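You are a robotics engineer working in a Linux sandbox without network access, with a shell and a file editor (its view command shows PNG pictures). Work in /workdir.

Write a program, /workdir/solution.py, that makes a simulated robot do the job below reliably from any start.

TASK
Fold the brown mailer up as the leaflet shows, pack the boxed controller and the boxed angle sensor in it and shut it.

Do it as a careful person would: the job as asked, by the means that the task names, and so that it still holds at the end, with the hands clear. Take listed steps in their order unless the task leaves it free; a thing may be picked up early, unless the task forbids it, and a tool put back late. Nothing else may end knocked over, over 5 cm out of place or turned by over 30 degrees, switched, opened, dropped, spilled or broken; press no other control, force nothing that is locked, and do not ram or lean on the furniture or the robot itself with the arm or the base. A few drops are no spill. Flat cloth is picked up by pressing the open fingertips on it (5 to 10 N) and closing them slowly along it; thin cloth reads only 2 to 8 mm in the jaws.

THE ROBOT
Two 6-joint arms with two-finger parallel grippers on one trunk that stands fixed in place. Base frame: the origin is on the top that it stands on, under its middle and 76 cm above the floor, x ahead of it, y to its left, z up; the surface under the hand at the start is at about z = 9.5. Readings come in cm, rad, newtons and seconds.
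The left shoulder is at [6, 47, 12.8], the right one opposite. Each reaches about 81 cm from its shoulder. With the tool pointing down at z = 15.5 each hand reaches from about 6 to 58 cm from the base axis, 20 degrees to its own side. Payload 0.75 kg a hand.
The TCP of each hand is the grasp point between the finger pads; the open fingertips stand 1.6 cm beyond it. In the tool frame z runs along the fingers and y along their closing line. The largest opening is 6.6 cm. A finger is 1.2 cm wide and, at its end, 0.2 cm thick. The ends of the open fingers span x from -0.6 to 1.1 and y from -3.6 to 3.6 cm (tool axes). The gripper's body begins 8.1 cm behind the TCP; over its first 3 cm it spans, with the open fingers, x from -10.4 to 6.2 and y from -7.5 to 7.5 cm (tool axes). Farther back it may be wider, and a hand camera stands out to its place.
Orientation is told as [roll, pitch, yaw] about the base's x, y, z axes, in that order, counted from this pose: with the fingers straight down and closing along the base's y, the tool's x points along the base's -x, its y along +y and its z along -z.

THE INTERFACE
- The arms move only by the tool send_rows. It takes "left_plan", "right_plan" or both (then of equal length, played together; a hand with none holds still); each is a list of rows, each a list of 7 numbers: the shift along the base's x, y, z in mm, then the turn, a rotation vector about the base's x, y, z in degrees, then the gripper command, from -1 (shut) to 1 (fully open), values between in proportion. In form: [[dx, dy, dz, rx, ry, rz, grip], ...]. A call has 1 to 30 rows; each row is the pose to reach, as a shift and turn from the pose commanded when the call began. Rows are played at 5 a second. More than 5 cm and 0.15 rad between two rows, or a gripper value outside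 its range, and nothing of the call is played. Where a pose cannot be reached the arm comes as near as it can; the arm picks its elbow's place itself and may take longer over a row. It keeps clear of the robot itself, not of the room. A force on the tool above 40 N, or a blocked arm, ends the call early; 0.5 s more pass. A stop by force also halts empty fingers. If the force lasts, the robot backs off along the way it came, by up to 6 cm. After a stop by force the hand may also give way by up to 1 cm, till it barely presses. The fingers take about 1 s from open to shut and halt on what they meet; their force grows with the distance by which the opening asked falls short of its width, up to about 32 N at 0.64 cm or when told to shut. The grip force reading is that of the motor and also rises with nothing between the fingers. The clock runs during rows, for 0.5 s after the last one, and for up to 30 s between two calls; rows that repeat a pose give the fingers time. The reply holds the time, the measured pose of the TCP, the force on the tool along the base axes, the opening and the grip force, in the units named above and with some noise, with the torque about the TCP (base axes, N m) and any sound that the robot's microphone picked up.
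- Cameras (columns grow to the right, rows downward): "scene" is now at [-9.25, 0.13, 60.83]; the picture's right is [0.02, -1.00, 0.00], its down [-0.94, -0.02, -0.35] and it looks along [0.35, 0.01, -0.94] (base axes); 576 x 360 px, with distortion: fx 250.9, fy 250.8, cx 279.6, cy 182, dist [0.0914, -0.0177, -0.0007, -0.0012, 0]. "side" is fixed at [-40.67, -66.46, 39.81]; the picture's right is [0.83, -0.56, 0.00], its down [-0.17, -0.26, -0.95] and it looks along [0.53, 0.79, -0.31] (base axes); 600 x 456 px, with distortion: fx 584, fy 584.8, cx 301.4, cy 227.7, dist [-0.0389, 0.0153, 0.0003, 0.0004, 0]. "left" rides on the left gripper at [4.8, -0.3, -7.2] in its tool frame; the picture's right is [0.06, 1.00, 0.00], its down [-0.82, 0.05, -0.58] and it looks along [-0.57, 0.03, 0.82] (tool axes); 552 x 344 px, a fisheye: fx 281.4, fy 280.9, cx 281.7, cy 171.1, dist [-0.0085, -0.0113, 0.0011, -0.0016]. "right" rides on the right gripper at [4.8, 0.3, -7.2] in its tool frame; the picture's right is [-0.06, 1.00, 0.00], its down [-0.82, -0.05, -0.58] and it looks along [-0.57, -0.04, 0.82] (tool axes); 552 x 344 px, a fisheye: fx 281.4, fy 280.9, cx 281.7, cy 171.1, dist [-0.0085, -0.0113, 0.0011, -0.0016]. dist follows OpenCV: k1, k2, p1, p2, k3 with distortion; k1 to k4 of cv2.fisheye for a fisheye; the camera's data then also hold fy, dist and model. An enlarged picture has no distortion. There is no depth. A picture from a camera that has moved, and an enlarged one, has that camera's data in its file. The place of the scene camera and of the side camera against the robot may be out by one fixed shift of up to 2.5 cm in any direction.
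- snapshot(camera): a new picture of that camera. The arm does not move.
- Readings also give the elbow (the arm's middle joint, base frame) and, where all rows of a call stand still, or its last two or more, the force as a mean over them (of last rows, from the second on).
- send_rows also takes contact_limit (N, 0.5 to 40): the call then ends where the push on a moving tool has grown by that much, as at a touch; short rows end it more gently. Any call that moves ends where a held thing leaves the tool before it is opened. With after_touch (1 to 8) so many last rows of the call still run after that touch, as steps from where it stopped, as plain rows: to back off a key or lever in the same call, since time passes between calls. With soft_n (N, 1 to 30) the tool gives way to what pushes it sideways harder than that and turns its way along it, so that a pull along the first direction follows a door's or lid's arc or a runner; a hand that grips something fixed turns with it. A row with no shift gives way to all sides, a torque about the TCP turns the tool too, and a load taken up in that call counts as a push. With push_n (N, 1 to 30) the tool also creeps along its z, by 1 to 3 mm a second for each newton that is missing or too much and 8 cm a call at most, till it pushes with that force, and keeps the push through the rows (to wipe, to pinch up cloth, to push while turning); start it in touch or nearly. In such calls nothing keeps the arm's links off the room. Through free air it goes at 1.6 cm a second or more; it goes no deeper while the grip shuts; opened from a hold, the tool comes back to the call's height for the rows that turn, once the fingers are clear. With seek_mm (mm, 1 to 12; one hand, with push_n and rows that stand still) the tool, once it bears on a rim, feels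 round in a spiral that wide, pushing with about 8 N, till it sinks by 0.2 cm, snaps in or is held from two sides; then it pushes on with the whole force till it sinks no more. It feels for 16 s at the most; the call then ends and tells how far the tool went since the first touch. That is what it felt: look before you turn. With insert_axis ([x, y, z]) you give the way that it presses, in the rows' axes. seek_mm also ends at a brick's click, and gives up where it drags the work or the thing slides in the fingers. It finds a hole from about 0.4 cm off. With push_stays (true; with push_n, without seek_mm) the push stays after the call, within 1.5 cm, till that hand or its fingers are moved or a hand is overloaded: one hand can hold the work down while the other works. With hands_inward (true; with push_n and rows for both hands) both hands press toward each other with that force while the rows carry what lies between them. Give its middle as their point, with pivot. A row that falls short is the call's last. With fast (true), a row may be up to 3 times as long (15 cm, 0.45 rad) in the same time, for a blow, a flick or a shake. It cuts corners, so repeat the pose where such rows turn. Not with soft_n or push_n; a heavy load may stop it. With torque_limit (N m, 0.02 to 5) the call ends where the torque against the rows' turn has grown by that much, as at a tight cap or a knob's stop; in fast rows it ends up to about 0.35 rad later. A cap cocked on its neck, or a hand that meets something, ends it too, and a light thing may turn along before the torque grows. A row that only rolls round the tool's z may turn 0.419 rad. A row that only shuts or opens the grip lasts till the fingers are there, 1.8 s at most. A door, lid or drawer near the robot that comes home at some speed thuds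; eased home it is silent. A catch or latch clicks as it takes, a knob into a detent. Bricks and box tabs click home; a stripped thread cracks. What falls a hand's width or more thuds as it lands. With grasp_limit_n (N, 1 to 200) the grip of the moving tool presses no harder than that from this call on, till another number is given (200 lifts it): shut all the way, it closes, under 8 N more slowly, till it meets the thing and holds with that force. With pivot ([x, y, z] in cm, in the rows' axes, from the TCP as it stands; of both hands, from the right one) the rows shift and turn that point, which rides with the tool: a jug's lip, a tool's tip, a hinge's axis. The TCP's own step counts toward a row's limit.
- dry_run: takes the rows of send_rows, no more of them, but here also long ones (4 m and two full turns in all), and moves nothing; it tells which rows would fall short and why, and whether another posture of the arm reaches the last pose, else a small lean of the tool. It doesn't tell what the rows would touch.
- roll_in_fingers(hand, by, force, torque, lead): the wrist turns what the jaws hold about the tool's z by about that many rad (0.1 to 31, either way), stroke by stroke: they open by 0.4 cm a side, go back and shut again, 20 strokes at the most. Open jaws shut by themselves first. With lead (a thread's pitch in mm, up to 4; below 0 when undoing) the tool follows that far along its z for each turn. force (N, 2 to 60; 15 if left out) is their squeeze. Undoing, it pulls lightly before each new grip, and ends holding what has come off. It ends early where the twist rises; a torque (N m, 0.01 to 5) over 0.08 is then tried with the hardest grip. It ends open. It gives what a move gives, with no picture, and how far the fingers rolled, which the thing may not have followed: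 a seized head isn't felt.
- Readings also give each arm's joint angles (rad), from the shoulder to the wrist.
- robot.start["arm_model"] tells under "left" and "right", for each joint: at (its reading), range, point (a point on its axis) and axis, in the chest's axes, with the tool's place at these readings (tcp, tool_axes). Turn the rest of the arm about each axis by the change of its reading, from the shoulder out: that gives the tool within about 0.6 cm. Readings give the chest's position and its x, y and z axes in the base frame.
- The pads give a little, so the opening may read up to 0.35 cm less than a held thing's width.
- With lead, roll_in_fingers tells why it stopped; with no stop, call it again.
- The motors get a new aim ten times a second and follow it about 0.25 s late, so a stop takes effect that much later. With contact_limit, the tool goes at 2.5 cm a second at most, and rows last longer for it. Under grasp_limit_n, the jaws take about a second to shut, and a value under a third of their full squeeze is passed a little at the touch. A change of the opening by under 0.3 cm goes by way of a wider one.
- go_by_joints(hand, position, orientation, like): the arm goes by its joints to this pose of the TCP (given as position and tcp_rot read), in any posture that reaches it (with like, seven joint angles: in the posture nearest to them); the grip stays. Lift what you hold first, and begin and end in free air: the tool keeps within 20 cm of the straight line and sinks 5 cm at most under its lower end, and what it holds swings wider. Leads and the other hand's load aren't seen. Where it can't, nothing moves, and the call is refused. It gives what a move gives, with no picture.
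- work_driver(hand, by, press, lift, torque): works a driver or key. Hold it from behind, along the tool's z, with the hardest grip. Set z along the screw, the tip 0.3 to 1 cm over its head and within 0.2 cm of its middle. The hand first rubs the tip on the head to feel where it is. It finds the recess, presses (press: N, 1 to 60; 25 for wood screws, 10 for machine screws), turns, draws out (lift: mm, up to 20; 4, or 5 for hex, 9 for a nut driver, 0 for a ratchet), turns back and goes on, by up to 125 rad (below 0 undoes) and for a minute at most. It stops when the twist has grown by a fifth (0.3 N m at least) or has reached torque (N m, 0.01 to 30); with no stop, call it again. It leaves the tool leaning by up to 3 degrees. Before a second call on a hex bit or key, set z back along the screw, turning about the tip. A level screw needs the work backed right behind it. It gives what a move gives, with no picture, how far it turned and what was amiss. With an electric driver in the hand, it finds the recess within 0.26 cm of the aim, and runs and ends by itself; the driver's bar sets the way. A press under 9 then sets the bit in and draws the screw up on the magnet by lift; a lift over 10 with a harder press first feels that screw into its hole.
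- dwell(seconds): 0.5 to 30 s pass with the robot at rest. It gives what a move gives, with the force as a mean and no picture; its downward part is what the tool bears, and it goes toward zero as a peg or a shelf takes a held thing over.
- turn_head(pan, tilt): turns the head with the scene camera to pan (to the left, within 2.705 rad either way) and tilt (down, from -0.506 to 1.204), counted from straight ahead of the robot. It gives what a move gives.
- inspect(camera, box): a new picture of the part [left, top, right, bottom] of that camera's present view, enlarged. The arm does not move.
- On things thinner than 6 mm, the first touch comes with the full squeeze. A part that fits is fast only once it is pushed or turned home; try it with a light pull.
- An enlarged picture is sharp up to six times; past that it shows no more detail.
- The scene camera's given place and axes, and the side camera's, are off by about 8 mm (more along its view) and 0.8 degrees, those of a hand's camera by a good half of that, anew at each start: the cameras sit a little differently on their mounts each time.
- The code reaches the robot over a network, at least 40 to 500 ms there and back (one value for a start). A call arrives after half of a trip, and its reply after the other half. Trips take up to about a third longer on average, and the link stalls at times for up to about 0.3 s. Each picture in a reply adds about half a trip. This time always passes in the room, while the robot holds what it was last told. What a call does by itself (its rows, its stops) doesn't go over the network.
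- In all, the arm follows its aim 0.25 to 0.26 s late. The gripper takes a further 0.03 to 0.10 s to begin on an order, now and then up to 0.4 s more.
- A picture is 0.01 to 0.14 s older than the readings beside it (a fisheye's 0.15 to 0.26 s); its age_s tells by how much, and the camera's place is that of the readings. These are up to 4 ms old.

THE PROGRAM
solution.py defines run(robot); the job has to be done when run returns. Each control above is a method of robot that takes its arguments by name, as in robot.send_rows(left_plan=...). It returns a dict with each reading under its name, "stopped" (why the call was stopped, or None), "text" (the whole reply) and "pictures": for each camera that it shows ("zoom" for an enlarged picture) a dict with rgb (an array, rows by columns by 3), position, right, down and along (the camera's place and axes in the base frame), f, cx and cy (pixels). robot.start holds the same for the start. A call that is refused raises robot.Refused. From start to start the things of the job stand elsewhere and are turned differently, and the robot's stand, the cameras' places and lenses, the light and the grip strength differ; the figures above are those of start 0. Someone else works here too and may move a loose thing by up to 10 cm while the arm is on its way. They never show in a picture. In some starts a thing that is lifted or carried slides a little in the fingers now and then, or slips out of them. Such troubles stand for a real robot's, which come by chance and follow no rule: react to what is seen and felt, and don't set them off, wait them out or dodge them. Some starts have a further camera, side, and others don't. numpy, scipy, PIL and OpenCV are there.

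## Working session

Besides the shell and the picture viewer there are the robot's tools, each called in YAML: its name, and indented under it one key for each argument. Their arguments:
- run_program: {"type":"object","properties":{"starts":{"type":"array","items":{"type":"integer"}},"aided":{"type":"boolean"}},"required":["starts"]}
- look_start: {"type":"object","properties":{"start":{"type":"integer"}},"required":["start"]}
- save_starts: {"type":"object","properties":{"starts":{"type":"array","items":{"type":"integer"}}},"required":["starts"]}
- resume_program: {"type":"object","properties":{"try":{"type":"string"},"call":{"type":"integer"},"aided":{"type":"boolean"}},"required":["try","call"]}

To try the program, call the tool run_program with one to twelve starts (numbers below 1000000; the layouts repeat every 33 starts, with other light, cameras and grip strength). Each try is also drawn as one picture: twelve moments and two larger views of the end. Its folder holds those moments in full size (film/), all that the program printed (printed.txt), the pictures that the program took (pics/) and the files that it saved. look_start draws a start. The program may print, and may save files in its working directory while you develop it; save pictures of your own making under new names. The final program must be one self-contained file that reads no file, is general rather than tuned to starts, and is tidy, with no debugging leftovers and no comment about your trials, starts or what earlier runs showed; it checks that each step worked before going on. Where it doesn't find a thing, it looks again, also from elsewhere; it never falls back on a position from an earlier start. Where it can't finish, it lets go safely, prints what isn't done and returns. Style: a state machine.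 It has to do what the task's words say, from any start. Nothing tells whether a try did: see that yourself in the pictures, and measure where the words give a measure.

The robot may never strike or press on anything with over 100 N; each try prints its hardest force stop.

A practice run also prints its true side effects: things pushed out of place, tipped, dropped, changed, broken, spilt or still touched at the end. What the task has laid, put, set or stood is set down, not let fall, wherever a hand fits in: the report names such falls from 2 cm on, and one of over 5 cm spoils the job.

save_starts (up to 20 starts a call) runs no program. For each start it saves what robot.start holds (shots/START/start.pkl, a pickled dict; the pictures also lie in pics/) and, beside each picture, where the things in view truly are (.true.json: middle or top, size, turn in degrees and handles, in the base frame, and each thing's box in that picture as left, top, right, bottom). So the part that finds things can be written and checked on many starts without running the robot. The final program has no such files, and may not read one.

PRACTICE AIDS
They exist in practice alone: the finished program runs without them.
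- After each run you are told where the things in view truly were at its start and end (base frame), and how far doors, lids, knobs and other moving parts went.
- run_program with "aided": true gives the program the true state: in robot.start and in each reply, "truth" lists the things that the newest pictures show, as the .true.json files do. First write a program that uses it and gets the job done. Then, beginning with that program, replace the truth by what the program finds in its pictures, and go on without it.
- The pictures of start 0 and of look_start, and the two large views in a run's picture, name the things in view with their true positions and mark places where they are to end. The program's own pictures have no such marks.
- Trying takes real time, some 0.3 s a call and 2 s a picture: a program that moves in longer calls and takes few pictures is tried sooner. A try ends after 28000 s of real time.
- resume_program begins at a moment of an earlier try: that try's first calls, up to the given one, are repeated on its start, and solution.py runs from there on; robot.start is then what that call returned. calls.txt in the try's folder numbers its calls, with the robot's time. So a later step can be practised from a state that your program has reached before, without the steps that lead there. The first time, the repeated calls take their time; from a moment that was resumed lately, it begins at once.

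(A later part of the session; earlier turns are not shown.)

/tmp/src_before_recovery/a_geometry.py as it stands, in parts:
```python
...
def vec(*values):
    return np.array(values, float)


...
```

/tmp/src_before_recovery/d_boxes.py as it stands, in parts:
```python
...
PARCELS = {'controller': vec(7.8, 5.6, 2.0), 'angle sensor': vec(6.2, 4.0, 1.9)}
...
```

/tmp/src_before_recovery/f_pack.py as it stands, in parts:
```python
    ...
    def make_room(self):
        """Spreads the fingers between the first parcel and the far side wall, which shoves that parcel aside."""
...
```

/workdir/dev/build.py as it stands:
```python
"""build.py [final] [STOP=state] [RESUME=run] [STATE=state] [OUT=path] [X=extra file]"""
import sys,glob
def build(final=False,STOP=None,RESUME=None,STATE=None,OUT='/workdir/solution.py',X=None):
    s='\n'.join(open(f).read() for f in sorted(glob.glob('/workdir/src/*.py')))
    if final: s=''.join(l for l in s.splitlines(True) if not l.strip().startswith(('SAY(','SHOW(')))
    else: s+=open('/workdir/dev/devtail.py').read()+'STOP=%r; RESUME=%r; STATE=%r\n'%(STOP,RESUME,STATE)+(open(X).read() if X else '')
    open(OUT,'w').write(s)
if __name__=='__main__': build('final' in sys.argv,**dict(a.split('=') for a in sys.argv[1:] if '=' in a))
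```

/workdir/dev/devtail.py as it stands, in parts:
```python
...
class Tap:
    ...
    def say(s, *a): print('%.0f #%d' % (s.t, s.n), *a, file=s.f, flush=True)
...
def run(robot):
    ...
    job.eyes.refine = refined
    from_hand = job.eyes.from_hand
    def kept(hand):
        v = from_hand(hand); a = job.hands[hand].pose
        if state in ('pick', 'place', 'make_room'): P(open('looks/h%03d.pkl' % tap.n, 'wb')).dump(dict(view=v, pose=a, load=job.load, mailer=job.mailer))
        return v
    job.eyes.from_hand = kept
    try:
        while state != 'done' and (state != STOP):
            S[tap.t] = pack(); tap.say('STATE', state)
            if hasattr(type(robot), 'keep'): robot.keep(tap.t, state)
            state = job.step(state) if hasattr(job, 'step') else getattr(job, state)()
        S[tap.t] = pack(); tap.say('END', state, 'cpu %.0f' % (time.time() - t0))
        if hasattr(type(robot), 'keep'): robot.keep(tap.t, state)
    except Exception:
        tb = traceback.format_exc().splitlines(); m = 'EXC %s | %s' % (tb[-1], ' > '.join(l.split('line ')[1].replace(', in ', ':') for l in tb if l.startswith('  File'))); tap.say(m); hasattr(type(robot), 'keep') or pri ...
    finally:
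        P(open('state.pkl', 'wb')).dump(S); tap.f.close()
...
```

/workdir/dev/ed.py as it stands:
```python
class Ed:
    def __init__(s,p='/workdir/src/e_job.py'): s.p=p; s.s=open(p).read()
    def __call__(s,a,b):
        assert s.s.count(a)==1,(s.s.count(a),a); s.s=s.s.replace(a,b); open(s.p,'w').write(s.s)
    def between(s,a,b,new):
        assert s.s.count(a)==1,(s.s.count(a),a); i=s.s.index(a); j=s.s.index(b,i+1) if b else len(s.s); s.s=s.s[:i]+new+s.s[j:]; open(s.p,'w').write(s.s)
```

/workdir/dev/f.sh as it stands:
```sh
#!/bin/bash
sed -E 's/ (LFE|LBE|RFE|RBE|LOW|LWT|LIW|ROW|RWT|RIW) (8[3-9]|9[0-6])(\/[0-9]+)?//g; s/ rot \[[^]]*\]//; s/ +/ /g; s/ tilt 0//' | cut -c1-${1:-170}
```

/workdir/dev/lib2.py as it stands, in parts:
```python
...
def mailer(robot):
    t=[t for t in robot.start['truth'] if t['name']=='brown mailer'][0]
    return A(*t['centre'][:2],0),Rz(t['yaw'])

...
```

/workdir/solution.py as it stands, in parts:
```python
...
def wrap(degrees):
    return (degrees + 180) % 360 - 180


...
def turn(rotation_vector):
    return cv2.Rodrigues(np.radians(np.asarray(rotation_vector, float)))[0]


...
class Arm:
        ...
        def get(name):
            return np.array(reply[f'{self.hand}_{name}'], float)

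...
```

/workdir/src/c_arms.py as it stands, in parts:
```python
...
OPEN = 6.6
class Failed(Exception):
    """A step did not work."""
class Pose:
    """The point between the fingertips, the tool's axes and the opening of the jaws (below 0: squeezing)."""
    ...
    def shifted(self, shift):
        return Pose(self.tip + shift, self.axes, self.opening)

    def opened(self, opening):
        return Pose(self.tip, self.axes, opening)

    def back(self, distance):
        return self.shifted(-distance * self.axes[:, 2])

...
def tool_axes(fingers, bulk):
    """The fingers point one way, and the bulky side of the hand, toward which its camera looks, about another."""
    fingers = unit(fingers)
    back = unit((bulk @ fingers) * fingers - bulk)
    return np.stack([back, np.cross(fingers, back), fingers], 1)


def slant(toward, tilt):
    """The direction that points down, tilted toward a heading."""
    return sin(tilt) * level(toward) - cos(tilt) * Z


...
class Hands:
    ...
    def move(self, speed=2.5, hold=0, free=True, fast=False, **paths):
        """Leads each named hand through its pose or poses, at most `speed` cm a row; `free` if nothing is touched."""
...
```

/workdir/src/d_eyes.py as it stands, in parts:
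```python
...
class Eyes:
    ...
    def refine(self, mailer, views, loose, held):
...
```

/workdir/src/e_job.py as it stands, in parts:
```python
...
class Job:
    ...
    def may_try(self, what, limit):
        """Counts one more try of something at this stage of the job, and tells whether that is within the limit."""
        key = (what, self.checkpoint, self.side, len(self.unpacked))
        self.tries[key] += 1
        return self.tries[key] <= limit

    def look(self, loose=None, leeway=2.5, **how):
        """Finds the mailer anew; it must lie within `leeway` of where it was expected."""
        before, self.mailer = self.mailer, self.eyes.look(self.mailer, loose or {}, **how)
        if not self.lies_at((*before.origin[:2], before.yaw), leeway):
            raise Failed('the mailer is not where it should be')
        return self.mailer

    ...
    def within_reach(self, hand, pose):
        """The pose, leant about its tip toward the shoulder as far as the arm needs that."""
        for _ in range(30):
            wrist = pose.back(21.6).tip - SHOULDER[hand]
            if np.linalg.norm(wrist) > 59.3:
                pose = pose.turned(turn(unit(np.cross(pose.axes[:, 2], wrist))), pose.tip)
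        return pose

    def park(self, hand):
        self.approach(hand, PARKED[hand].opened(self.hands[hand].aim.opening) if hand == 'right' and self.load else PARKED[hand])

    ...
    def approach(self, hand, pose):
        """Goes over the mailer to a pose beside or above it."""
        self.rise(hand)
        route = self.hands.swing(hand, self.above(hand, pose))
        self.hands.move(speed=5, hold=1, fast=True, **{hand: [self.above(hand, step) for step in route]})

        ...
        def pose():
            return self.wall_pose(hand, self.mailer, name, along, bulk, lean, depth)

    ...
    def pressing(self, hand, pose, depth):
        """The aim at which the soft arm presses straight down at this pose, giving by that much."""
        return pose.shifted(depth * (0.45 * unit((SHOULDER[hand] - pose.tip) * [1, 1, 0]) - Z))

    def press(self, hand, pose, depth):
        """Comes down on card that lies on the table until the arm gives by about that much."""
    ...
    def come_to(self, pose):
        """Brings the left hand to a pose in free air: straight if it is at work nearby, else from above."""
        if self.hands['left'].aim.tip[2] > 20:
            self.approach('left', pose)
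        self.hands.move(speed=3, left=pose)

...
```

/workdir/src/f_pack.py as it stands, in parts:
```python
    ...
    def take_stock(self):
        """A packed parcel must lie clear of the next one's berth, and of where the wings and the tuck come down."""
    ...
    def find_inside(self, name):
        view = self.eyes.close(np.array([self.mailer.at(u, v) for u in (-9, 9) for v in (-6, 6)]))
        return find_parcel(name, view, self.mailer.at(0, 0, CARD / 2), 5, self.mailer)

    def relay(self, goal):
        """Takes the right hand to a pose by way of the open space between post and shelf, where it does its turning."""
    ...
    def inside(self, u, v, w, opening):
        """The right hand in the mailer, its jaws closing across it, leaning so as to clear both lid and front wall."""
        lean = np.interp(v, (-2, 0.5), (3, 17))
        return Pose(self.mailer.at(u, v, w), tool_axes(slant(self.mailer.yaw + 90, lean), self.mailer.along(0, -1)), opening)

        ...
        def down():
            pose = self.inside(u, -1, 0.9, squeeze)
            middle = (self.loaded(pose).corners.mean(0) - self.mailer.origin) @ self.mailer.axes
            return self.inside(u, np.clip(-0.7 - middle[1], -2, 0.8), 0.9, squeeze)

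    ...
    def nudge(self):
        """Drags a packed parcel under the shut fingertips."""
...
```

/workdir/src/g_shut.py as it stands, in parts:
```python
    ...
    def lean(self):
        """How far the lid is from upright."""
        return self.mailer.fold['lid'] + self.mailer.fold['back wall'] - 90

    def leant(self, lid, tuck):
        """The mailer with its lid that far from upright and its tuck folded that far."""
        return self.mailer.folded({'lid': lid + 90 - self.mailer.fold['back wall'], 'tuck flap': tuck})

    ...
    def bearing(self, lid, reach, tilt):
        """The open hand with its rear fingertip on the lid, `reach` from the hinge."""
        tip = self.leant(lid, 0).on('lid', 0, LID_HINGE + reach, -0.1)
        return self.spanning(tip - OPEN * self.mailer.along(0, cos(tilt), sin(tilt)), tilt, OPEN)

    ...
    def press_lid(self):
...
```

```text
        s.cmd={}; s.g={h:1. for h in SH}; s.qc={}; s.qp={}; s.lim={h:32 for h in SH}; s.r=dict(st); s.r['text']=''; s.rng=np.random.default_rng(seed*100+n)
        s.zero={}; s.mount={k:(s.rng.normal(0,.35*err*(2.5 if k=='scene' else 1),3),rv(np.radians(s.rng.normal(0,.4*err,3)))) for k in('left','right','scene')}; s.sound=''
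        for h in SH:
            w=np.r_[0,0,0,np.radians(s.rng.normal(0,2.2*err,3))]; p,R=fk(h,ik(h,A(20,-15*SG[h],10),R0)); q=ik(h,p,R)
            Jm=np.array([(fk(h,q+1e-4*e)[0]-p)/1e-4 for e in np.eye(6)]).T; w[:3]=-np.linalg.solve(Jm[:,:3],Jm@w+s.rng.normal(0,.3*err,3)); s.zero[h]=w
            q=jq(st,h); d.qpos[s.aq[h]]=q+w; s.qc[h]=q.copy(); s.qp[h]=q.copy(); s.cmd[h]=fk(h,q)
            for f in(1,-1): d.qpos[m.joint('%sf%d'%(h,f)).qposadr[0]]=.033
        for k,a in (angles or {}).items(): i=m.joint(k).qposadr[0]; d.qpos[i]=m.qpos_spring[i]=np.radians(a)
        s.hull={}
        for g in range(1,m.ngeom):
            k=m.geom_dataid[g]; V=m.mesh_vert[m.mesh_vertadr[k]:][:m.mesh_vertnum[k]].astype(float); H=ConvexHull(V); s.hull[g]=(V,H.simplices,H.equations)
        s.gn=[m.geom(g).name for g in range(m.ngeom)]; s.watch=np.array([[s.watched(a,b) for b in s.gn] for a in s.gn]); s.f1={h:m.joint(h+'f1').qposadr[0] for h in SH}
        s.own={h:np.array([k.startswith(h) and k not in s.names for k in s.gn]) for h in SH}
        s.Ff={h:np.zeros(3) for h in SH}; s.locked=set(); s.peak=0; s.step(0.05); st['truth']=s.truth()
    def crease(s):
        q=s.d.qpos[s.hq]; y=.14; r=s.m.qpos_spring[s.hq]; e=np.minimum(y+np.abs(r)*.923,1.22)
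        r=np.where(q-r>e,np.where(r>=0,np.maximum(.52*(q-y),q-1.22),q-e),r); r=np.minimum(r,q+np.minimum(e,.6))
        b=q[s.names.index('back wall')]
        if b>2.55:
            for k in('left back ear','right back ear'): i=s.names.index(k); r[i]=min(r[i],-(b-2.55)*1.8)
        s.m.qpos_spring[s.hq]=r; s.m.jnt_stiffness[s.hj]=s.My/np.minimum(y+np.abs(r)*.923,1.22)
    def play(s,h,qc):
        p,R,e,w=fk(h,s.qp[h],True); r=np.hypot(*(0.5*(p+w)-SH[h])[:2])
        c,w=A(0,0.5*r,4.5,-1.5,3,0)*1e-3,A(3,5+0.27*r,8.5,2.5,4,3)*1e-3
        s.qp[h]=np.clip(s.qp[h],qc+c-w,qc+c+w); return s.qp[h]
    def step(s,T,to=None):
        m,d=s.m,s.d; n=max(1,int(round(T/0.02))); fr={h:s.qc[h].copy() for h in SH}
        for i in range(n):
            for h in SH:
                if to and h in to: s.qc[h]=fr[h]+(to[h]-fr[h])*(i+1)/n
                k=s.ac[h]; d.ctrl[k:k+6]=s.play(h,s.qc[h])+s.zero[h]; now=d.qpos[s.f1[h]]
                want=0.0165*(s.g[h]+1)-(0.007 if s.g[h]<-0.99 else 0); cur=d.ctrl[k+6] if d.time>0 else want
                d.ctrl[k+6:k+8]=max(cur+np.clip(want-cur,-.0007,.0007),now-(3 if d.eq_active[m.equality('w'+h).id] else s.lim[h])/5000); s.weld(h,want,now)
            for j in range(2):
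                mujoco.mj_step(m,d,4); s.crease()
            for h in SH: s.Ff[h]=0.7*s.Ff[h]+0.3*s.force1(h)
            if i%5: continue
            a=s.angles()
            for sd in('left','right'):
                t=a[sd+' outer wall']+a[sd+' wall top']+a[sd+' inner wall']
                if t>250:
                    b=d.body(sd+' inner wall'); tip=b.xpos+b.xmat.reshape(3,3)@A(.0603*SG[sd],0,0); f=d.body('floor'); l=f.xmat.reshape(3,3).T@(tip-f.xpos); e=SG[sd]*.0763-l[0]
                    if abs(e)<.0015 and sd not in s.locked: s.locked.add(sd); s.sound='a click'
                    if sd in s.locked:
                        for k,v in((' outer wall',90),(' wall top',90),(' inner wall',90)): jt=m.joint(sd+k); jt.range[:]=np.radians([v-.7,v+.7])
                        for k in('front wall','back wall'): m.joint(k).range[0]=max(m.joint(k).range[0],np.radians(min(84.5,a[k]+1)))
            G=d.contact.geom; D=d.contact.dist
            for j in np.nonzero(s.watch[G[:,0],G[:,1]])[0]:
                k=(s.gn[G[j,0]],s.gn[G[j,1]]); E=s.hits.setdefault(k,[])
                if not E or d.time-E[-1][2]>1.5: E.append([9,d.time,0])
                E[-1][0]=min(E[-1][0],D[j]*100); E[-1][2]=d.time
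    def watched(s,a,b):
        isr=lambda x:x.split()[0] in SH and x not in s.names
        if not(isr(a) or isr(b)) or (isr(a) and isr(b) and a.split()[0]==b.split()[0]): return False
        if ('finger' in a or 'finger' in b) and not(isr(a) and isr(b)) and not any(x.startswith(('post','lbase','shelf','leaf')) for x in(a,b)): return False
        return not('left upper' in(a,b) and 'lbase2' in(a,b))
    def angles(s): return dict(zip(s.names,np.degrees(s.d.qpos[s.hq]).round(1)))
    def truth(s):
```

```bash
cd /workdir && python3 - <<'EOF'
import sys; sys.path.insert(0,'/workdir/dev')
from ed import Ed
e=Ed('/workdir/dev/devtail.py')
e("if state in ('pick', 'place', 'make_room')","if state in ('pick', 'place')")
e("""    try:
        while state""","""    find_inside = job.find_inside
    def told(name):
        r = find_inside(name); T = tap.truth; t = T.get('brown mailer'); k = 'boxed ' + name
        if t and k in T: tap.say('  true', name, np.subtract(T[k]['centre'], t['centre']) @ turn(t['yaw'] * Z), wrap(T[k]['yaw'] - t['yaw']), T[k]['tilt'])
        return r
    job.find_inside = told
    try:
        while state""")
EOF
python3 dev/build.py RESUME=051_start18@208 && python3 -m pyflakes solution.py 2>/dev/null | head
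```

```text
(no output)
```

resume_program:
  try: "051_start18"
  call: 208
  aided: true

```text
start 18: the program crashed; ended at 794 s after 208 calls; force stops 0; side effects: none; picture: runs/059_start18/film.png
truly, at the start (base frame, cm): brown mailer middle [10.4, 21.0, 0.1], turned -68.0 degrees; boxed controller middle [8.6, -22.5, 1.4], turned -96.0 degrees; brown mailer inside top [10.8, 21.2, 0.3], turned -68.0 degrees; boxed angle sensor middle [-0.1, -21.6, 1.4], turned -96.0 degrees; red battery lead middle [34.3, -5.0, 12.0]; red crocodile clip middle [40.9, -7.8, 20.3], turned -85.0 degrees; lead battery middle [44.3, -8.1, 14.9], turned -85.0 degrees; brown mailer right inner wall middle [17.2, 4.3, 0.1], turned to -0.0 degrees (shut 90.0, open 0.0); red motor switch middle [28.8, -21.0, 11.8], turned to 12.0 degrees (shut -12.0, open 12.0); brown mailer right wall top middle [15.9, 7.3, 0.1], turned to -0.0 degrees (shut 90.0, open 0.0); black switch box middle [28.8, -21.0, 10.5], turned -90.0 degrees; brown mailer right back ear middle [21.4, 14.7, 0.1], turned to 0.0 degrees (shut 90.0, open 0.0); brown mailer right lid wing middle [28.7, 18.1, 0.1], turned to 0.0 degrees (shut 90.0, open 0.0); grey usb cable middle [49.0, -1.1, 4.1]; brown mailer right outer wall middle [14.6, 10.5, 0.1], turned to -0.0 degrees (shut 90.0, open 0.0); black battery lead middle [40.1, -22.7, 13.5]
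truly, at the end (base frame, cm): brown mailer middle [13.6, 13.8, 0.1], turned 18.0 degrees; boxed controller middle [14.8, 15.1, 1.3], turned 108.0 degrees; brown mailer inside top [13.4, 14.2, 0.3], turned 18.0 degrees; boxed angle sensor middle [-0.3, -21.3, 1.4], turned -97.0 degrees; grey spares tray middle [4.3, -21.9, 0.5], turned -96.0 degrees; brown mailer tuck flap middle [11.6, 19.8, 18.6], turned to -0.8 degrees (shut 90.0, open 0.0); brown mailer right lid wing middle [20.8, 22.2, 11.1], turned to 0.1 degrees (shut 90.0, open 0.0); brown mailer lid middle [11.8, 19.2, 11.1], turned to 0.7 degrees (shut 90.0, open 0.0); brown mailer right wall top middle [21.1, 16.3, 6.4], turned to 92.8 degrees (shut 90.0, open 0.0); brown mailer right back ear middle [20.2, 19.1, 3.3], turned to 89.4 degrees (shut 90.0, open 0.0); brown mailer back wall middle [12.0, 18.7, 3.3], turned to 85.2 degrees (shut 90.0, open 0.0); brown mailer left lid wing middle [2.7, 16.2, 11.1], turned to 1.2 degrees (shut 90.0, open 0.0); brown mailer right outer wall middle [21.4, 16.4, 3.3], turned to 89.5 degrees (shut 90.0, open 0.0); brown mailer right inner wall middle [20.8, 16.2, 3.3], turned to 86.5 degrees (shut 90.0, open 0.0); red motor switch middle [28.8, -21.0, 11.8], turned to 12.0 degrees (shut -12.0, open 12.0); black switch box middle [28.8, -21.0, 10.5], turned -90.0 degrees
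truly, parts that move: brown mailer right inner wall turns from 90 (shut) to 0 (open) degrees: -0 at the start, -0 to 86.5 on the way, 86.5 at the end; red motor switch turns from -12 (shut) to 12 (open) degrees: 12 at the start, 12 to 12 on the way, 12 at the end; brown mailer right wall top turns from 90 (shut) to 0 (open) degrees: -0 at the start, -0 to 94.9 on the way, 92.8 at the end; brown mailer right back ear turns from 90 (shut) to 0 (open) degrees: 0 at the start, 0 to 89.4 on the way, 89.4 at the end; brown mailer right lid wing turns from 90 (shut) to 0 (open) degrees: 0 at the start, 0 to 0.1 on the way, 0.1 at the end; brown mailer right outer wall turns from 90 (shut) to 0 (open) degrees: -0 at the start, -0 to 89.6 on the way, 89.5 at the end; brown mailer tuck flap turns from 90 (shut) to 0 (open) degrees: 0.7 at the start, -3.7 to 0.7 on the way, -0.8 at the end; brown mailer left lid wing turns from 90 (shut) to 0 (open) degrees: 1.3 at the start, 1.2 to 1.3 on the way, 1.2 at the end
place: the boxed angle sensor came down on something
place: the boxed angle sensor came down on something
place: the boxed angle sensor came down on something
place: the boxed angle sensor came down on something
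place: the boxed angle sensor came down on something
place: the boxed angle sensor came down on something
Not done: pack both boxed parts, fold the wings and the tuck flap, shut the lid
Traceback (most recent call last):
  File "solution.py", line 1811, in run
    P(open('state.pkl', 'wb')).dump(S); tap.f.close()
    ~~~~~~~~~~~~~~~~~~~~~~~~~~~~~~~^^^
AttributeError: Can't get local object 'run.<locals>.told'
```

```bash
cd /workdir && cat $(ls -d runs/* | tail -1)/log.txt | dev/f.sh 170 | sed -n '/STATE place/,$p'
```

```text
482 #229 STATE place
490 #233 look 178 0.98 at [12.44 12.1 0.1 ] yaw 20.0 err [-0.66 -0.1 0. ] 1.0 FW 90/89 BW 84/85
490 #234 load 0.67 [-0.1 -0.1 0. ] [-0. -6. 0.]
496 #236 set down r tip [13.71 11.79 1.02] err [-0.18 0.17 0.52] F [-0.3 2.3 7.3] w 5.41
500 #238 STATE take_stock
504 #241 look 228 0.99 at [12.46 12.15 0.1 ] yaw 20.1 err [-0.64 -0.15 0. ] 1.1 FW 90 BW 84/85
504 #242 parcel controller [13.32 13.09 2.2 ] 111.0 0.72
504 #242 true controller [0.98 0.4 1.2 ] 91.0 0
504 #242 stock controller [-1.73 -3.36] [4. 4.53] [1.33 0. ]
504 #242 STATE nudge
514 #246 look 184 1.00 at [12.45 12.17 0.1 ] yaw 20.1 err [-0.65 -0.13 0. ] 1.1 FW 90/89 BW 84/85
518 #248 press r tip [13.02 13.2 2.16] err [-0.32 0.19 0.26] F [-0.4 0.4 6.6] w 0.03
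520 #249 nudged r tip [14.8 13.89 2.17] err [-0.17 0.29 0.27] F [-2.6 -5.9 0.7] w 0.03
522 #250 STATE take_stock
526 #253 look 236 0.99 at [14.15 12.93 0.1 ] yaw 20.1 err [-0.65 -0.07 0. ] 1.1 FW 90 BW 84/85
526 #254 parcel controller [15.04 13.78 2.2 ] 111.0 0.72
526 #254 true controller [1.11 0.46 1.2 ] 91.0 0
526 #254 stock controller [-1.73 -3.45] [3.99 4.43] [1.33 0. ]
526 #254 STATE nudge
537 #258 look 205 0.99 at [14.15 12.93 0.1 ] yaw 20.1 err [-0.65 -0.07 0. ] 1.1 FW 90/89 BW 84/85
541 #260 press r tip [14.75 13.88 2.15] err [-0.29 0.1 0.25] F [0.5 0.7 6.3] w 0.03
542 #261 nudged r tip [16.34 14.53 2.18] err [-0.32 0.15 0.28] F [-2.7 -7.4 1.2] w 0.03
544 #262 STATE take_stock
549 #265 look 235 0.98 at [15.53 13.47 0.1 ] yaw 21.1 err [-0.67 -0.03 0. ] 1.1 FW 90 BW 84/85
549 #266 parcel controller [16.32 14.33 2.2 ] 112.0 0.72
549 #266 true controller [1.03 0.48 1.2 ] 91.0 0
549 #266 stock controller [-1.82 -3.43] [3.9 4.46] [1.42 0. ]
549 #266 STATE nudge
559 #270 look 188 0.99 at [15.52 13.48 0.1 ] yaw 21.1 err [-0.68 -0.02 0. ] 1.1 FW 90/89 BW 84/85
563 #272 press r tip [16.05 14.46 2.15] err [-0.27 0.15 0.25] F [ 1.4 1.4 10.5] w 0.0
565 #273 nudged r tip [17.85 15.22 2.15] err [-0.17 0.25 0.25] F [-2.3 -7.7 0.4] w 0.0
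567 #274 STATE take_stock
571 #277 look 233 0.98 at [17.13 14.15 0.1 ] yaw 21.6 err [-0.67 -0.05 0. ] 0.6 FW 90 BW 84/85
571 #278 parcel controller [17.92 15.01 2.2 ] 113.0 0.72
571 #278 true controller [1.03 0.46 1.2 ] 91.0 0
571 #278 stock controller [-1.84 -3.46] [3.94 4.47] [1.44 0. ]
571 #278 STATE pick
571 #279 parcel angle sensor [ -0.18 -21.64 2.3 ] -95.0 0.72
571 #279 room [np.float64(7.047729966863583), np.float64(5.1834669930355295)]
584 #283 parcel angle sensor [ -0.34 -21.77 2.3 ] -95.0 0.92
589 #285 down r tip [ -0.37 -22.18 1.26] err [0. 0.09 0.16] F [-0.8 0.6 2.5] w 6.63
591 #286 gripped r tip [ -0.34 -22.23 1.16] err [0.04 0.04 0.06] F [-0.2 -0.3 6.5] w 3.88
593 #287 STATE place
604 #291 look 174 0.94 at [17.19 14.01 0.1 ] yaw 21.7 err [-0.61 -0.19 0. ] 0.7 FW 91/89 BW 83/85
604 #292 load 0.88 [-0.08 -0.1 -0.8 ] [-0. -6. -0.]
610 #294 set down r tip [14.78 13.61 3.14] err [-0.09 0.64 2.64] F [-0.6 -0.9 21.2] w 3.88
610 #294 FAILED place the boxed angle sensor came down on something
610 #294 STATE recover
621 #304 look 229 0.89 at [17.35 14.48 0.1 ] yaw 21.4 err [-0.65 -0.22 0. ] 1.4 FW 91 BW 82/85
621 #304 STATE turn_to_pack
626 #307 look 216 0.90 at [17.35 14.46 0.1 ] yaw 21.4 err [-0.65 -0.24 0. ] 1.4 FW 91 BW 82/85 L 4/1
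630 #309 hold l tip [15.01 20.48 17.97] err [ 0.03 -0.03 -0.34] F [-0.3 0.4 7. ] w 0.13
640 #315 look 223 0.88 at [13.02 12.29 0.1 ] yaw 20.1 err [-0.58 -0.31 0. ] 1.1 FW 91 BW 83/85 L 4/1
640 #315 STATE place
647 #319 look 173 0.97 at [13.02 12.27 0.1 ] yaw 20.0 err [-0.58 -0.33 0. ] 1.0 FW 91/89 BW 82/85 L 4/1
647 #320 load 0.78 [0. 0. 0.] [-0. -6. -0.]
653 #322 set down r tip [10.54 12.17 3.15] err [-0.09 0.78 2.65] F [-0.2 -2. 20.9] w 3.88
653 #322 FAILED place the boxed angle sensor came down on something
653 #322 STATE recover
665 #332 look 232 0.91 at [13.03 12.99 0.1 ] yaw 19.8 err [-0.57 -0.21 0. ] 0.8 FW 91 BW 83/85
665 #332 STATE turn_to_pack
665 #332 STATE place
672 #336 look 176 0.97 at [13.05 12.93 0.1 ] yaw 19.7 err [-0.55 -0.27 0. ] 0.7 FW 91/89 BW 83/85
672 #337 load 0.77 [0.06 0. 0.4 ] [ 0. 6. -0.]
678 #339 set down r tip [10.56 12.78 3.11] err [-0.11 0.77 2.6 ] F [ 0.7 -2.6 19.4] w 3.88
678 #339 FAILED place the boxed angle sensor came down on something
678 #339 STATE recover
689 #349 look 238 0.94 at [13.03 13.36 0.1 ] yaw 19.6 err [-0.57 -0.24 0. ] 0.6 FW 91 BW 83/85
689 #349 STATE turn_to_pack
689 #349 STATE place
696 #353 look 187 0.96 at [13. 13.45 0.1 ] yaw 19.6 err [-0.6 -0.15 0. ] 0.6 FW 91/89 BW 84/85
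696 #354 load 0.76 [0.1 0. 0. ] [0. 0. 0.]
702 #356 set down r tip [10.25 13.39 3.08] err [-0.34 0.76 2.58] F [-0.9 -2.8 19.7] w 3.88
702 #356 FAILED place the boxed angle sensor came down on something
702 #356 STATE recover
714 #366 look 248 0.96 at [13.02 14.09 0.1 ] yaw 19.2 err [-0.68 -0.11 0. ] 1.2 FW 91 BW 84/85
714 #366 STATE turn_to_pack
718 #369 look 235 0.97 at [13.02 14.09 0.1 ] yaw 19.2 err [-0.68 -0.11 0. ] 1.2 FW 91 BW 84/85
723 #371 hold l tip [10.89 20.21 18.05] err [-0.02 0.05 -0.28] F [-1.4 0.6 4.9] w 0.12
733 #377 look 225 0.89 at [12.9 12.36 0.1 ] yaw 19.9 err [-0.6 -0.24 0. ] 0.9 FW 92 BW 82/85 L 4/1
733 #377 STATE place
740 #381 look 174 0.98 at [12.91 12.32 0.1 ] yaw 19.9 err [-0.59 -0.28 0. ] 0.9 FW 92/89 BW 82/85 L 4/1
740 #382 load 0.79 [-0.28 0. -0.39] [ -0. -12. -0.]
746 #384 set down r tip [10.15 12.5 3.14] err [-0.34 0.99 2.63] F [-0.6 -2.5 23.7] w 3.91
746 #384 FAILED place the boxed angle sensor came down on something
746 #384 STATE recover
758 #394 look 236 0.93 at [12.91 13.01 0.1 ] yaw 19.4 err [-0.59 -0.19 0. ] 1.4 FW 92 BW 83/85
758 #394 STATE turn_to_pack
758 #394 STATE place
765 #398 look 191 0.99 at [12.91 13. 0.1 ] yaw 19.3 err [-0.59 -0.2 0. ] 1.3 FW 92/89 BW 83/85
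765 #399 load 0.68 [ 0.22 -0. 0.39] [ 0. 12. 0.]
771 #401 set down r tip [10.41 12.94 3.14] err [-0.08 0.72 2.64] F [-0.5 -3.2 22.2] w 3.91
771 #401 FAILED place the boxed angle sensor came down on something
771 #401 STATE give_up
795 #414 set down r tip [ -0.47 -21.73 1.51] err [-0.09 0.54 0.91] F [ 2.3 -5.8 27.6] w 3.88
799 #416 END done cpu 400
```

```bash
cd /workdir && python3 - <<'EOF'
import sys; sys.path.insert(0,'/workdir/dev')
from ed import Ed
e=Ed('/workdir/dev/devtail.py')
e("if k not in ('robot', 'hands', 'eyes')}","if k not in ('robot', 'hands', 'eyes', 'find_inside')}")
e=Ed('/workdir/src/e_job.py')
e("        self.misplaced = None\n","        self.spans = {}\n")
e=Ed('/workdir/src/f_pack.py')
e.between("    def take_stock(self):","    def find_inside",'''    def take_stock(self):
        """A packed parcel must lie clear of the next one's berth, and of the side walls, where the wings come down."""
        packed, self.spans = [name for name in PARCELS if name not in self.unpacked], {}
        if not packed:
            return 'pick'
        self.park('right')
        self.look()
        for parcel in filter(None, map(self.find_inside, packed)):
            across = (parcel.corners - self.mailer.origin) @ self.mailer.axes[:, 0]
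            self.spans[parcel.name] = (across.min(), across.max())
        SAY('  spans', self.spans)
        if self.unpacked:
            return 'make_room' if self.spans.get('controller', (-1,))[0] < -0.15 and self.may_try('spread', 2) else 'pick'
        wide = len(self.spans) == 2 and np.abs(list(self.spans.values())).max() > 5.5
        return 'gather' if wide and self.may_try('gather', 2) else 'hold_tuck'

''')
e.between("    def nudge(self):",None,'''    def make_room(self):
        """Spreads the fingers between the first parcel and the far side wall, which shoves that parcel aside."""
        def low(opening):
            return self.inside(-2.7, 0.6, 0.7, opening)

        self.relay(self.within_reach('right', low(0.2).shifted(8 * Z)))
        self.look()
        self.hands.move(hold=1, right=self.within_reach('right', low(0.2).shifted(7 * Z)))
        self.hands.move(speed=1, free=False, right=low(0.2))
        self.hands.move(free=False, hold=1, right=[low(opening) for opening in np.linspace(0.7, 4.3, 8)])
        SHOW('spread', 'right')
        self.hands.move(speed=1.5, free=False, right=[low(3.3), self.within_reach('right', low(3.3).shifted(9 * Z))])
        return 'take_stock'

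    def gather(self):
        """Sets a fingertip on each parcel and draws the two together."""
        (_, left), (right, _) = sorted(self.spans.values())

        def top():
            return self.inside((left + right) / 2, 0.3, 2.05, 5.5)

        self.relay(self.within_reach('right', top().shifted(7 * Z)))
        self.look()
        self.press('right', top(), 0.35)
        pressed, closed = self.hands['right'].aim, 4.9 - max(0, right - left)
        self.hands.move(free=False, hold=1, right=[pressed.opened(opening) for opening in np.r_[5.1:closed:-0.4]])
        SHOW('gathered', 'right')
        done = self.hands['right'].aim
        self.hands.move(speed=1.5, free=False, right=[done.shifted(2 * Z), self.within_reach('right', done.shifted(7 * Z))])
        return 'take_stock'
''')
EOF
python3 dev/build.py RESUME=051_start18@208
```

```text
(no output)
```

resume_program:
  try: "051_start18"
  call: 208
  aided: true

```text
start 18: the program ran to its end; ended at 921 s after 265 calls; force stops 0; side effects: none; picture: runs/060_start18/film.png
truly, at the start (base frame, cm): brown mailer middle [10.4, 21.0, 0.1], turned -68.0 degrees; boxed controller middle [8.6, -22.5, 1.4], turned -96.0 degrees; brown mailer inside top [10.8, 21.2, 0.3], turned -68.0 degrees; boxed angle sensor middle [-0.1, -21.6, 1.4], turned -96.0 degrees; red battery lead middle [34.3, -5.0, 12.0]; red crocodile clip middle [40.9, -7.8, 20.3], turned -85.0 degrees; lead battery middle [44.3, -8.1, 14.9], turned -85.0 degrees; brown mailer right inner wall middle [17.2, 4.3, 0.1], turned to -0.0 degrees (shut 90.0, open 0.0); red motor switch middle [28.8, -21.0, 11.8], turned to 12.0 degrees (shut -12.0, open 12.0); brown mailer right wall top middle [15.9, 7.3, 0.1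], turned to -0.0 degrees (shut 90.0, open 0.0); black switch box middle [28.8, -21.0, 10.5], turned -90.0 degrees; brown mailer right back ear middle [21.4, 14.7, 0.1], turned to 0.0 degrees (shut 90.0, open 0.0); brown mailer right lid wing middle [28.7, 18.1, 0.1], turned to 0.0 degrees (shut 90.0, open 0.0); grey usb cable middle [49.0, -1.1, 4.1]; brown mailer right outer wall middle [14.6, 10.5, 0.1], turned to -0.0 degrees (shut 90.0, open 0.0); black battery lead middle [40.1, -22.7, 13.5]
truly, at the end (base frame, cm): brown mailer middle [14.2, 15.2, 0.1], turned 167.0 degrees; boxed controller middle [10.3, 15.5, 1.3], turned -99.0 degrees; brown mailer inside top [14.1, 14.8, 0.3], turned 167.0 degrees; boxed angle sensor middle [16.4, 14.0, 1.2], turned 77.0 degrees; red motor switch middle [28.8, -21.0, 11.8], turned to 12.0 degrees (shut -12.0, open 12.0); black switch box middle [28.8, -21.0, 10.5], turned -90.0 degrees; brown mailer front wall middle [15.3, 20.2, 3.2], turned to 84.6 degrees (shut 90.0, open 0.0); brown mailer tuck flap middle [15.2, 19.8, 3.1], turned to 87.9 degrees (shut 90.0, open 0.0); brown mailer lid middle [14.1, 15.2, 6.2], turned to 91.6 degrees (shut 90.0, open 0.0); brown mailer left wall top middle [21.9, 13.4, 6.4], turned to 92.4 degrees (shut 90.0, open 0.0); grey spares tray middle [4.4, -22.1, 0.5], turned -96.0 degrees; red battery lead middle [34.3, -5.0, 12.0]; brown mailer left front ear middle [22.6, 16.4, 3.3], turned to 89.4 degrees (shut 90.0, open 0.0); brown mailer right wall top middle [6.4, 17.0, 6.4], turned to 94.5 degrees (shut 90.0, open 0.0); red supply lead middle [30.0, -35.0, 10.1]; brown mailer left lid wing middle [21.0, 13.5, 3.9], turned to 93.7 degrees (shut 90.0, open 0.0)
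truly, parts that move: brown mailer right inner wall turns from 90 (shut) to 0 (open) degrees: -0 at the start, -0 to 84.8 on the way, 84.8 at the end; red motor switch turns from -12 (shut) to 12 (open) degrees: 12 at the start, 12 to 12 on the way, 12 at the end; brown mailer right wall top turns from 90 (shut) to 0 (open) degrees: -0 at the start, -0 to 94.9 on the way, 94.5 at the end; brown mailer right back ear turns from 90 (shut) to 0 (open) degrees: 0 at the start, 0 to 89.4 on the way, 89.4 at the end; brown mailer right lid wing turns from 90 (shut) to 0 (open) degrees: 0 at the start, 0 to 172 on the way, 93 at the end; brown mailer right outer wall turns from 90 (shut) to 0 (open) degrees: -0 at the start, -0 to 89.6 on the way, 89.6 at the end; brown mailer tuck flap turns from 90 (shut) to 0 (open) degrees: 0.7 at the start, -2 to 123.9 on the way, 87.9 at the end; brown mailer left lid wing turns from 90 (shut) to 0 (open) degrees: 1.3 at the start, 1.2 to 172 on the way, 93.7 at the end
press_lid: the lid does not stay shut
press_lid: the lid does not stay shut
press_lid: the lid does not stay shut
press_lid: the lid does not stay shut
press_lid: the lid does not stay shut
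press_lid: the lid does not stay shut
Not done: shut the lid
```

```bash
cd /workdir && cat $(ls -d runs/* | tail -1)/log.txt | dev/f.sh 170 | sed -n '/STATE make_room/,$p' | grep -v "STATE\|parcel"
```

```text
512 #246 look 168 1.00 at [12.58 12.14 0.1 ] yaw 20.5 err [-0.62 -0.06 0. ] 0.5 FW 90/89 BW 84/85
519 #249 spread r tip [ 9.56 11.75 0.44] err [-0.28 -0.01 -0.36] F [-1.3 -4.7 -0.4] w 4.32
526 #253 look 225 0.97 at [12.59 12.08 0.1 ] yaw 19.7 err [-0.61 -0.12 0. ] 0.7 FW 90 BW 84/85
526 #254 true controller [3.07 0.63 1.2 ] 94.0 0
526 #254 spans {'controller': (np.float64(-0.024874848815291447), np.float64(6.270944505991286))}
526 #255 room [np.float64(7.047729966863583), np.float64(5.1834669930355295)]
542 #261 down r tip [ -0.41 -22.13 1.12] err [-0.02 0.14 0.02] F [-0.2 0.6 2.1] w 6.58
544 #262 gripped r tip [ -0.4 -22.17 1.02] err [-0.01 0.1 -0.08] F [-0.8 0.3 5.9] w 3.86
557 #267 look 167 0.99 at [12.58 12.1 0.1 ] yaw 19.7 err [-0.62 -0.1 0. ] 0.7 FW 90/89 BW 84/85
557 #268 load 0.92 [ 0. -0.1 -0. ] [0. 0. 0.]
563 #270 set down r tip [ 9.99 11.44 0.87] err [-0.22 0.27 0.37] F [0.4 1.8 9.5] w 3.86
570 #275 look 226 0.98 at [12.46 12.03 0.1 ] yaw 19.7 err [-0.64 -0.07 0. ] 0.7 FW 90 BW 84/85
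570 #276 true controller [3.61 0.66 1.2 ] 94.0 0
570 #277 true angle sensor [-2.37 0.5 1.1 ] -90.0 0
570 #277 spans {'controller': (np.float64(0.587981778224584), np.float64(6.757186514144511)), 'angle sensor': (np.float64(-4.497050425873521), np.float64(-0.4644906297801
581 #281 look 171 1.00 at [12.46 12.03 0.1 ] yaw 19.7 err [-0.64 -0.07 0. ] 0.7 FW 90/89 BW 84/85
585 #283 press r tip [12.28 12.48 2.17] err [-0.14 0.15 0.37] F [ 0.1 -2.7 5.1] w 5.47
586 #284 gathered r tip [12.45 12.5 2.13] err [0.03 0.16 0.33] F [-0.1 -4.3 5.3] w 3.91
592 #288 look 228 0.98 at [11.9 11.78 0.1 ] yaw 19.6 err [-0.6 -0.12 0. ] 0.6 FW 90 BW 84/85
592 #289 true controller [3.61 0.66 1.2 ] 94.0 0
592 #290 true angle sensor [-2.37 0.5 1.1 ] -90.0 0
592 #290 spans {'controller': (np.float64(0.5806482798586761), np.float64(6.7619947928713176)), 'angle sensor': (np.float64(-4.403794540454069), np.float64(-0.36103256690
603 #294 look 170 0.99 at [11.89 11.78 0.1 ] yaw 19.5 err [-0.61 -0.12 0. ] 0.5 FW 90/89 BW 84/85
607 #296 press r tip [11.66 12.24 2.15] err [-0.23 0.14 0.35] F [ 0.7 -0.3 7.1] w 5.45
608 #297 gathered r tip [11.92 12.38 2.14] err [0.02 0.28 0.34] F [1.5 3.2 7.8] w 4.28
614 #301 look 233 0.99 at [11.54 11.57 0.1 ] yaw 19.0 err [-0.66 -0.13 0. ] 1.0 FW 90 BW 84
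614 #302 true controller [3.57 0.63 1.2 ] 95.0 0
614 #303 true angle sensor [-2.47 0.49 1.1 ] -90.0 0
614 #303 spans {'controller': (np.float64(0.5974406900724505), np.float64(6.7288679286355695)), 'angle sensor': (np.float64(-4.38982952134429), np.float64(-0.388971325285
622 #306 look 205 0.97 at [11.54 11.55 0.1 ] yaw 19.0 err [-0.66 -0.15 0. ] 1.0 FW 90 BW 84/85
626 #308 hold l tip [ 9.54 17.47 18.22] err [ 0.04 -0.01 -0.12] F [0.5 0.9 8.6] w 0.13
632 #311 look 225 0.95 at [ 7.45 17.89 0.1 ] yaw -49.6 err [-0.75 -0.11 0. ] 1.4 FW 90 BW 84/85
635 #312 hold l tip [12.18 21.85 18.3 ] err [-0.01 -0.07 -0.05] F [-0.5 3. -0.1] w 0.12
647 #317 swept r tip [14.46 17.23 10.7 ] err [ 0.13 -0.03 -0.06] F [-2.7 -8.6 -1. ] w 3.37
650 #318 pinched r tip [14.64 17.72 10.62] err [-0.32 -0.06 -0.1 ] F [-2.1 -1.9 1.7] w 0.57
654 #321 look 291 0.83 at [ 7.08 17.66 0.04] yaw -50.2 err [-0.62 -0.14 -0.16] 0.8 tilt 1 FW 91 BW 85/86 RLWi 95/94
672 #327 look 96 0.95 at [12.76 18.01 0.1 ] yaw 107.3 err [-0.84 -0.09 0. ] 1.3 FW 91 BW 86/86 RLWi 95/94
674 #328 hold l tip [ 6.67 16.11 18.33] err [ 0.02 -0.01 -0. ] F [0.1 1.2 3.7] w 0.11
686 #333 swept r tip [ 9.88 11.87 10.79] err [ 0.23 -0.01 -0.01] F [-0.2 -5. 0.2] w 3.41
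689 #334 pinched r tip [ 8.64 11.79 10.74] err [-0.23 0.16 0.01] F [-0.1 8.9 -0.2] w 0.5
693 #337 look 186 0.86 at [12.84 18.27 0.32] yaw 107.6 err [-0.86 -0.13 0.12] 0.6 tilt 1 FW 91 BW 86/86 LLWi 104/94 RLWi 95/94
706 #342 look 117 0.96 at [13.52 14.33 0.1 ] yaw 168.5 err [-0.78 -0.07 0. ] 0.5 FW 88 BW 86/86 LLWi 95/94 RLWi 95/94
708 #343 hold l tip [12.06 8.06 18.22] err [-0.2 -0.1 -0.12] F [-0.8 3.5 0.4] w 0.14
722 #348 look 187 0.97 at [13.34 14.26 0.1 ] yaw 168.1 err [-0.76 -0.04 0. ] 1.1 FW 88/89 BW 86 TF 46/45 LLWi 95/94 RLWi 95/94
726 #351 look 188 0.98 at [13.35 14.26 0.1 ] yaw 168.1 err [-0.75 -0.04 0. ] 1.1 FW 88/89 BW 86 TF 46/45 LLWi 95/94 RLWi 95/94
740 #357 backed l tip [13.4 14.95 13.23] err [-0.08 0.08 0.13] F [ 1.3 -1.4 3. ] w 3.76
740 #357 backed r tip [12.34 9.19 5.2 ] err [0.07 0.09 0.12] F [-1.2 -4.7 0.8] w 0.0
745 #358 TEXT ['stopped in row 21 (left hand): the held thing left the tool; the commanded pose is now the measured one']
746 #359 entered l tip [13.7 16.23 7.82] err [-0.07 -0.03 0.23] F [ 0.1 -0.5 0.9] w 4.15
746 #359 entered r tip [12.3 9.32 5.27] err [0.03 0.22 0.19] F [ 0.4 3.8 -0.9] w 0.0
746 #361 PEEK boxed controller [3.65 0.64 1.2 ] 94.0 0
746 #361 PEEK boxed angle sensor [-2.39 0.58 1.1 ] -90.0 0
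746 #361 PEEK entered ([14.1, 14.7, 0.1], 167.0, 0) TF 116 RLWi 94 LLWi 94 L 64 FW 88 BW 91
746 #361 None
751 #364 shut l tip [14.24 18.04 6.68] err [ 0.02 -0.35 0.66] F [1.9 0.1 4.5] w 6.56
762 #370 look 161 0.95 at [13.39 15.14 0.1 ] yaw 167.9 err [-0.81 -0.06 0. ] 0.9 FW 84/85 BW 88 L 90/71 TF 90/101 LLWi 95/94 RLWi 95/93
762 #370 look 172 0.99 at [13.38 15.13 0.1 ] yaw 167.8 err [-0.82 -0.07 0. ] 0.8 FW 84/85 BW 92 L 69/71 TF 90/101 LLWi 95/94 RLWi 95/93
762 #370 FAILED press_lid the lid does not stay shut
773 #379 look 171 0.99 at [13.38 15.14 0.1 ] yaw 167.8 err [-0.82 -0.06 -0. ] 0.8 FW 84/85 BW 92 L 69/71 TF 90/101 LLWi 95/94 RLWi 95/93
773 #379 look 171 0.99 at [13.38 15.14 0.1 ] yaw 167.8 err [-0.82 -0.06 -0. ] 0.8 FW 84/85 BW 92 L 69/71 TF 90/101 LLWi 95/94 RLWi 95/93
773 #379 look 170 0.99 at [13.38 15.14 0.1 ] yaw 167.8 err [-0.82 -0.06 -0. ] 0.8 FW 84/85 BW 92 L 69/71 TF 84/101 LLWi 95/94 RLWi 95/93
785 #383 shut l tip [14.4 19.77 6.14] err [0.03 0.06 0.12] F [-1.3 1.1 10.1] w 6.55
793 #389 look 165 1.00 at [13.39 15.13 0.1 ] yaw 167.9 err [-0.81 -0.07 -0. ] 0.9 FW 84/85 BW 92 L 90/91 TF 90/88 LLWi 95/94 RLWi 95
793 #389 look 164 0.96 at [13.39 15.14 0.1 ] yaw 167.9 err [-0.81 -0.06 -0. ] 0.9 FW 84/85 BW 94 L 77/91 TF 90/88 LLWi 95/94 RLWi 95
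793 #389 FAILED press_lid the lid does not stay shut
804 #398 look 166 0.97 at [13.39 15.13 0.1 ] yaw 167.9 err [-0.81 -0.07 -0. ] 0.9 FW 84/85 BW 94 L 77/91 TF 90/88 LLWi 95/94 RLWi 95
804 #398 look 166 0.97 at [13.39 15.13 0.1 ] yaw 167.9 err [-0.81 -0.07 -0. ] 0.9 FW 84/85 BW 94 L 77/91 TF 90/88 LLWi 95/94 RLWi 95
816 #402 shut l tip [14.33 19.88 6.13] err [-0.09 -0.04 0.11] F [-0.5 1.6 7.9] w 6.54
824 #408 look 165 0.99 at [13.39 15.15 0.1 ] yaw 167.9 err [-0.81 -0.05 -0. ] 0.9 FW 84/85 BW 94 L 90/91 TF 90/88 LLWi 95/94 RLWi 95
824 #408 look 166 0.97 at [13.39 15.15 0.1 ] yaw 167.9 err [-0.81 -0.05 -0. ] 0.9 FW 84/85 BW 94 L 77/91 TF 90/88 LLWi 95/94 RLWi 95
824 #408 FAILED press_lid the lid does not stay shut
834 #417 look 166 0.97 at [13.39 15.15 0.1 ] yaw 167.9 err [-0.81 -0.05 -0. ] 0.9 FW 84/85 BW 94 L 77/91 TF 90/88 LLWi 95/94 RLWi 95
834 #417 look 166 0.97 at [13.39 15.15 0.1 ] yaw 167.9 err [-0.81 -0.05 -0. ] 0.9 FW 84/85 BW 94 L 77/91 TF 90/88 LLWi 95/94 RLWi 95
845 #421 shut l tip [14.42 19.75 6.13] err [ 0.01 -0.19 0.12] F [-0.9 1.2 12.3] w 6.5
854 #427 look 166 1.00 at [13.39 15.15 0.1 ] yaw 167.9 err [-0.81 -0.05 -0. ] 0.9 FW 84/85 BW 94 L 90/92 TF 90/88 LLWi 95/94 RLWi 95
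854 #427 look 166 0.97 at [13.39 15.15 0.1 ] yaw 167.9 err [-0.81 -0.05 -0. ] 0.9 FW 84/85 BW 94 L 77/92 TF 90/88 LLWi 95/94 RLWi 95
854 #427 FAILED press_lid the lid does not stay shut
865 #436 look 166 0.97 at [13.39 15.15 0.1 ] yaw 167.9 err [-0.81 -0.05 -0. ] 0.9 FW 84/85 BW 94 L 77/92 TF 90/88 LLWi 95/94 RLWi 95
865 #436 look 166 0.97 at [13.39 15.15 0.1 ] yaw 167.9 err [-0.81 -0.05 -0. ] 0.9 FW 84/85 BW 94 L 77/92 TF 90/88 LLWi 95/94 RLWi 95
876 #440 shut l tip [14.44 19.74 6.14] err [ 0.03 -0.2 0.12] F [-0.5 0.8 5.6] w 6.55
884 #446 look 166 1.00 at [13.39 15.16 0.1 ] yaw 167.9 err [-0.81 -0.04 -0. ] 0.9 FW 84/85 BW 94 L 90/92 TF 90/88 LLWi 95/94 RLWi 95
884 #446 look 166 0.97 at [13.39 15.16 0.1 ] yaw 167.9 err [-0.81 -0.04 -0. ] 0.9 FW 84/85 BW 94 L 77/92 TF 90/88 LLWi 95/94 RLWi 95
884 #446 FAILED press_lid the lid does not stay shut
895 #455 look 166 0.97 at [13.39 15.16 0.1 ] yaw 167.9 err [-0.81 -0.04 -0. ] 0.9 FW 84/85 BW 94 L 77/92 TF 90/88 LLWi 95/94 RLWi 95
895 #455 look 166 0.97 at [13.39 15.16 0.1 ] yaw 167.9 err [-0.81 -0.04 -0. ] 0.9 FW 84/85 BW 94 L 77/92 TF 90/88 LLWi 95/94 RLWi 95
906 #459 shut l tip [14.44 19.88 6.19] err [ 0.02 -0.07 0.18] F [0. 0.1 1.9] w 6.56
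915 #465 look 166 1.00 at [13.39 15.16 0.1 ] yaw 167.9 err [-0.81 -0.04 -0. ] 0.9 FW 84/85 BW 94 L 90/92 TF 90/88 LLWi 95/94 RLWi 95
915 #465 look 166 0.97 at [13.39 15.16 0.1 ] yaw 167.9 err [-0.81 -0.04 -0. ] 0.9 FW 84/85 BW 94 L 77/92 TF 90/88 LLWi 95/94 RLWi 95
915 #465 FAILED press_lid the lid does not stay shut
926 #473 END done cpu 505
```

```bash
cd /workdir && python3 - <<'EOF'
import sys; sys.path.insert(0,'/workdir/dev')
from ed import Ed
e=Ed('/workdir/src/e_job.py')
e("        self.spans = {}\n","")
e("'angle sensor': -2.55}","'angle sensor': -3.0}")
e("SHUTTING = (14, 14.5, 168)\n","SHUTTING = (14, 14.5, 168)\nLOOKOUT = Pose(vec(14, -3, 12), tool_axes(slant(90, 20), Y), OPEN)\n")
e=Ed('/workdir/src/d_eyes.py')
e("""                found, agree, share = self.refine(other, views, loose, held)
""","""                results = (found, agree, share), self.refine(other, views, loose, held)
                found, agree, share = results[int(results[1][2] > share - 0.01)]
""")
e=Ed('/workdir/src/f_pack.py')
e.between("    def take_stock(self):","    def find_inside",'''    def take_stock(self):
        """Chooses what to pack next, and sees that the first parcel lies clear of the second one's berth."""
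        if len(self.unpacked) == len(PARCELS):
            return 'pick'
        self.park('right')
        self.look()
        SAY('  stock', [self.find_inside(name) is not None for name in PARCELS if name not in self.unpacked])
        if not self.unpacked:
            return 'hold_tuck'
        parcel = self.find_inside('controller')
        clear = parcel and ((parcel.corners - self.mailer.origin) @ self.mailer.axes[:, 0]).min() > -0.5
        return 'make_room' if not clear and self.may_try('spread', 2) else 'pick'

''')
e.between("\n    def gather(self):",None,"")
e("self.inside(-2.7, 0.6, 0.7, opening)","self.inside(-2.7, 0.9, 1.0, opening)")
e("np.linspace(0.7, 4.3, 8)","np.linspace(0.7, 4.2, 8)")
e("* end - 1.2 * Z","* end - 0.95 * Z")
e("self.inside(u, -1, 0.9, squeeze)","self.inside(u, -1, 1.15, squeeze)")
e("-2, 0.8), 0.9, squeeze)","-2, 0.8), 1.15, squeeze)")
e=Ed('/workdir/src/g_shut.py')
e.between("    def press_lid(self):",None,'''    def press_lid(self):
        """Presses the lid flat, and looks across it from low down to see that it stays so."""
        arm, flat = self.hands['left'], self.bearing(92, 6.5, 0)
        if arm.aim.tip[2] > 20:
            self.come_to(self.bearing(min(self.lean(), 80), 6.5, 0).back(3))
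        self.hands.move(speed=0.5, free=False, left=self.bearing(84, 6.3, 0))
        for depth in (0.2, 0.5, 0.8, 1.1):
            self.hands.move(speed=0.5, free=False, hold=1, left=self.pressing('left', flat, depth))
            SHOW('shut', 'left')
            if arm.pose.tip[2] < flat.tip[2] + 0.05:
                break
        self.hands.move(speed=1, free=False, left=[flat, flat.back(6)])
        self.park('left')
        self.approach('right', LOOKOUT)
        self.hands.move(hold=1, right=LOOKOUT)
        self.mailer = self.leant(90, 90)
        self.look({'lid': 10, 'tuck flap': 10, 'back wall': 3}, hands=['right'])
        self.park('right')
        if self.lean() < 85:
            raise Failed('the lid does not stay shut')
        return 'done'
''')
EOF
python3 dev/build.py RESUME=051_start6@208
```

```text
(no output)
```

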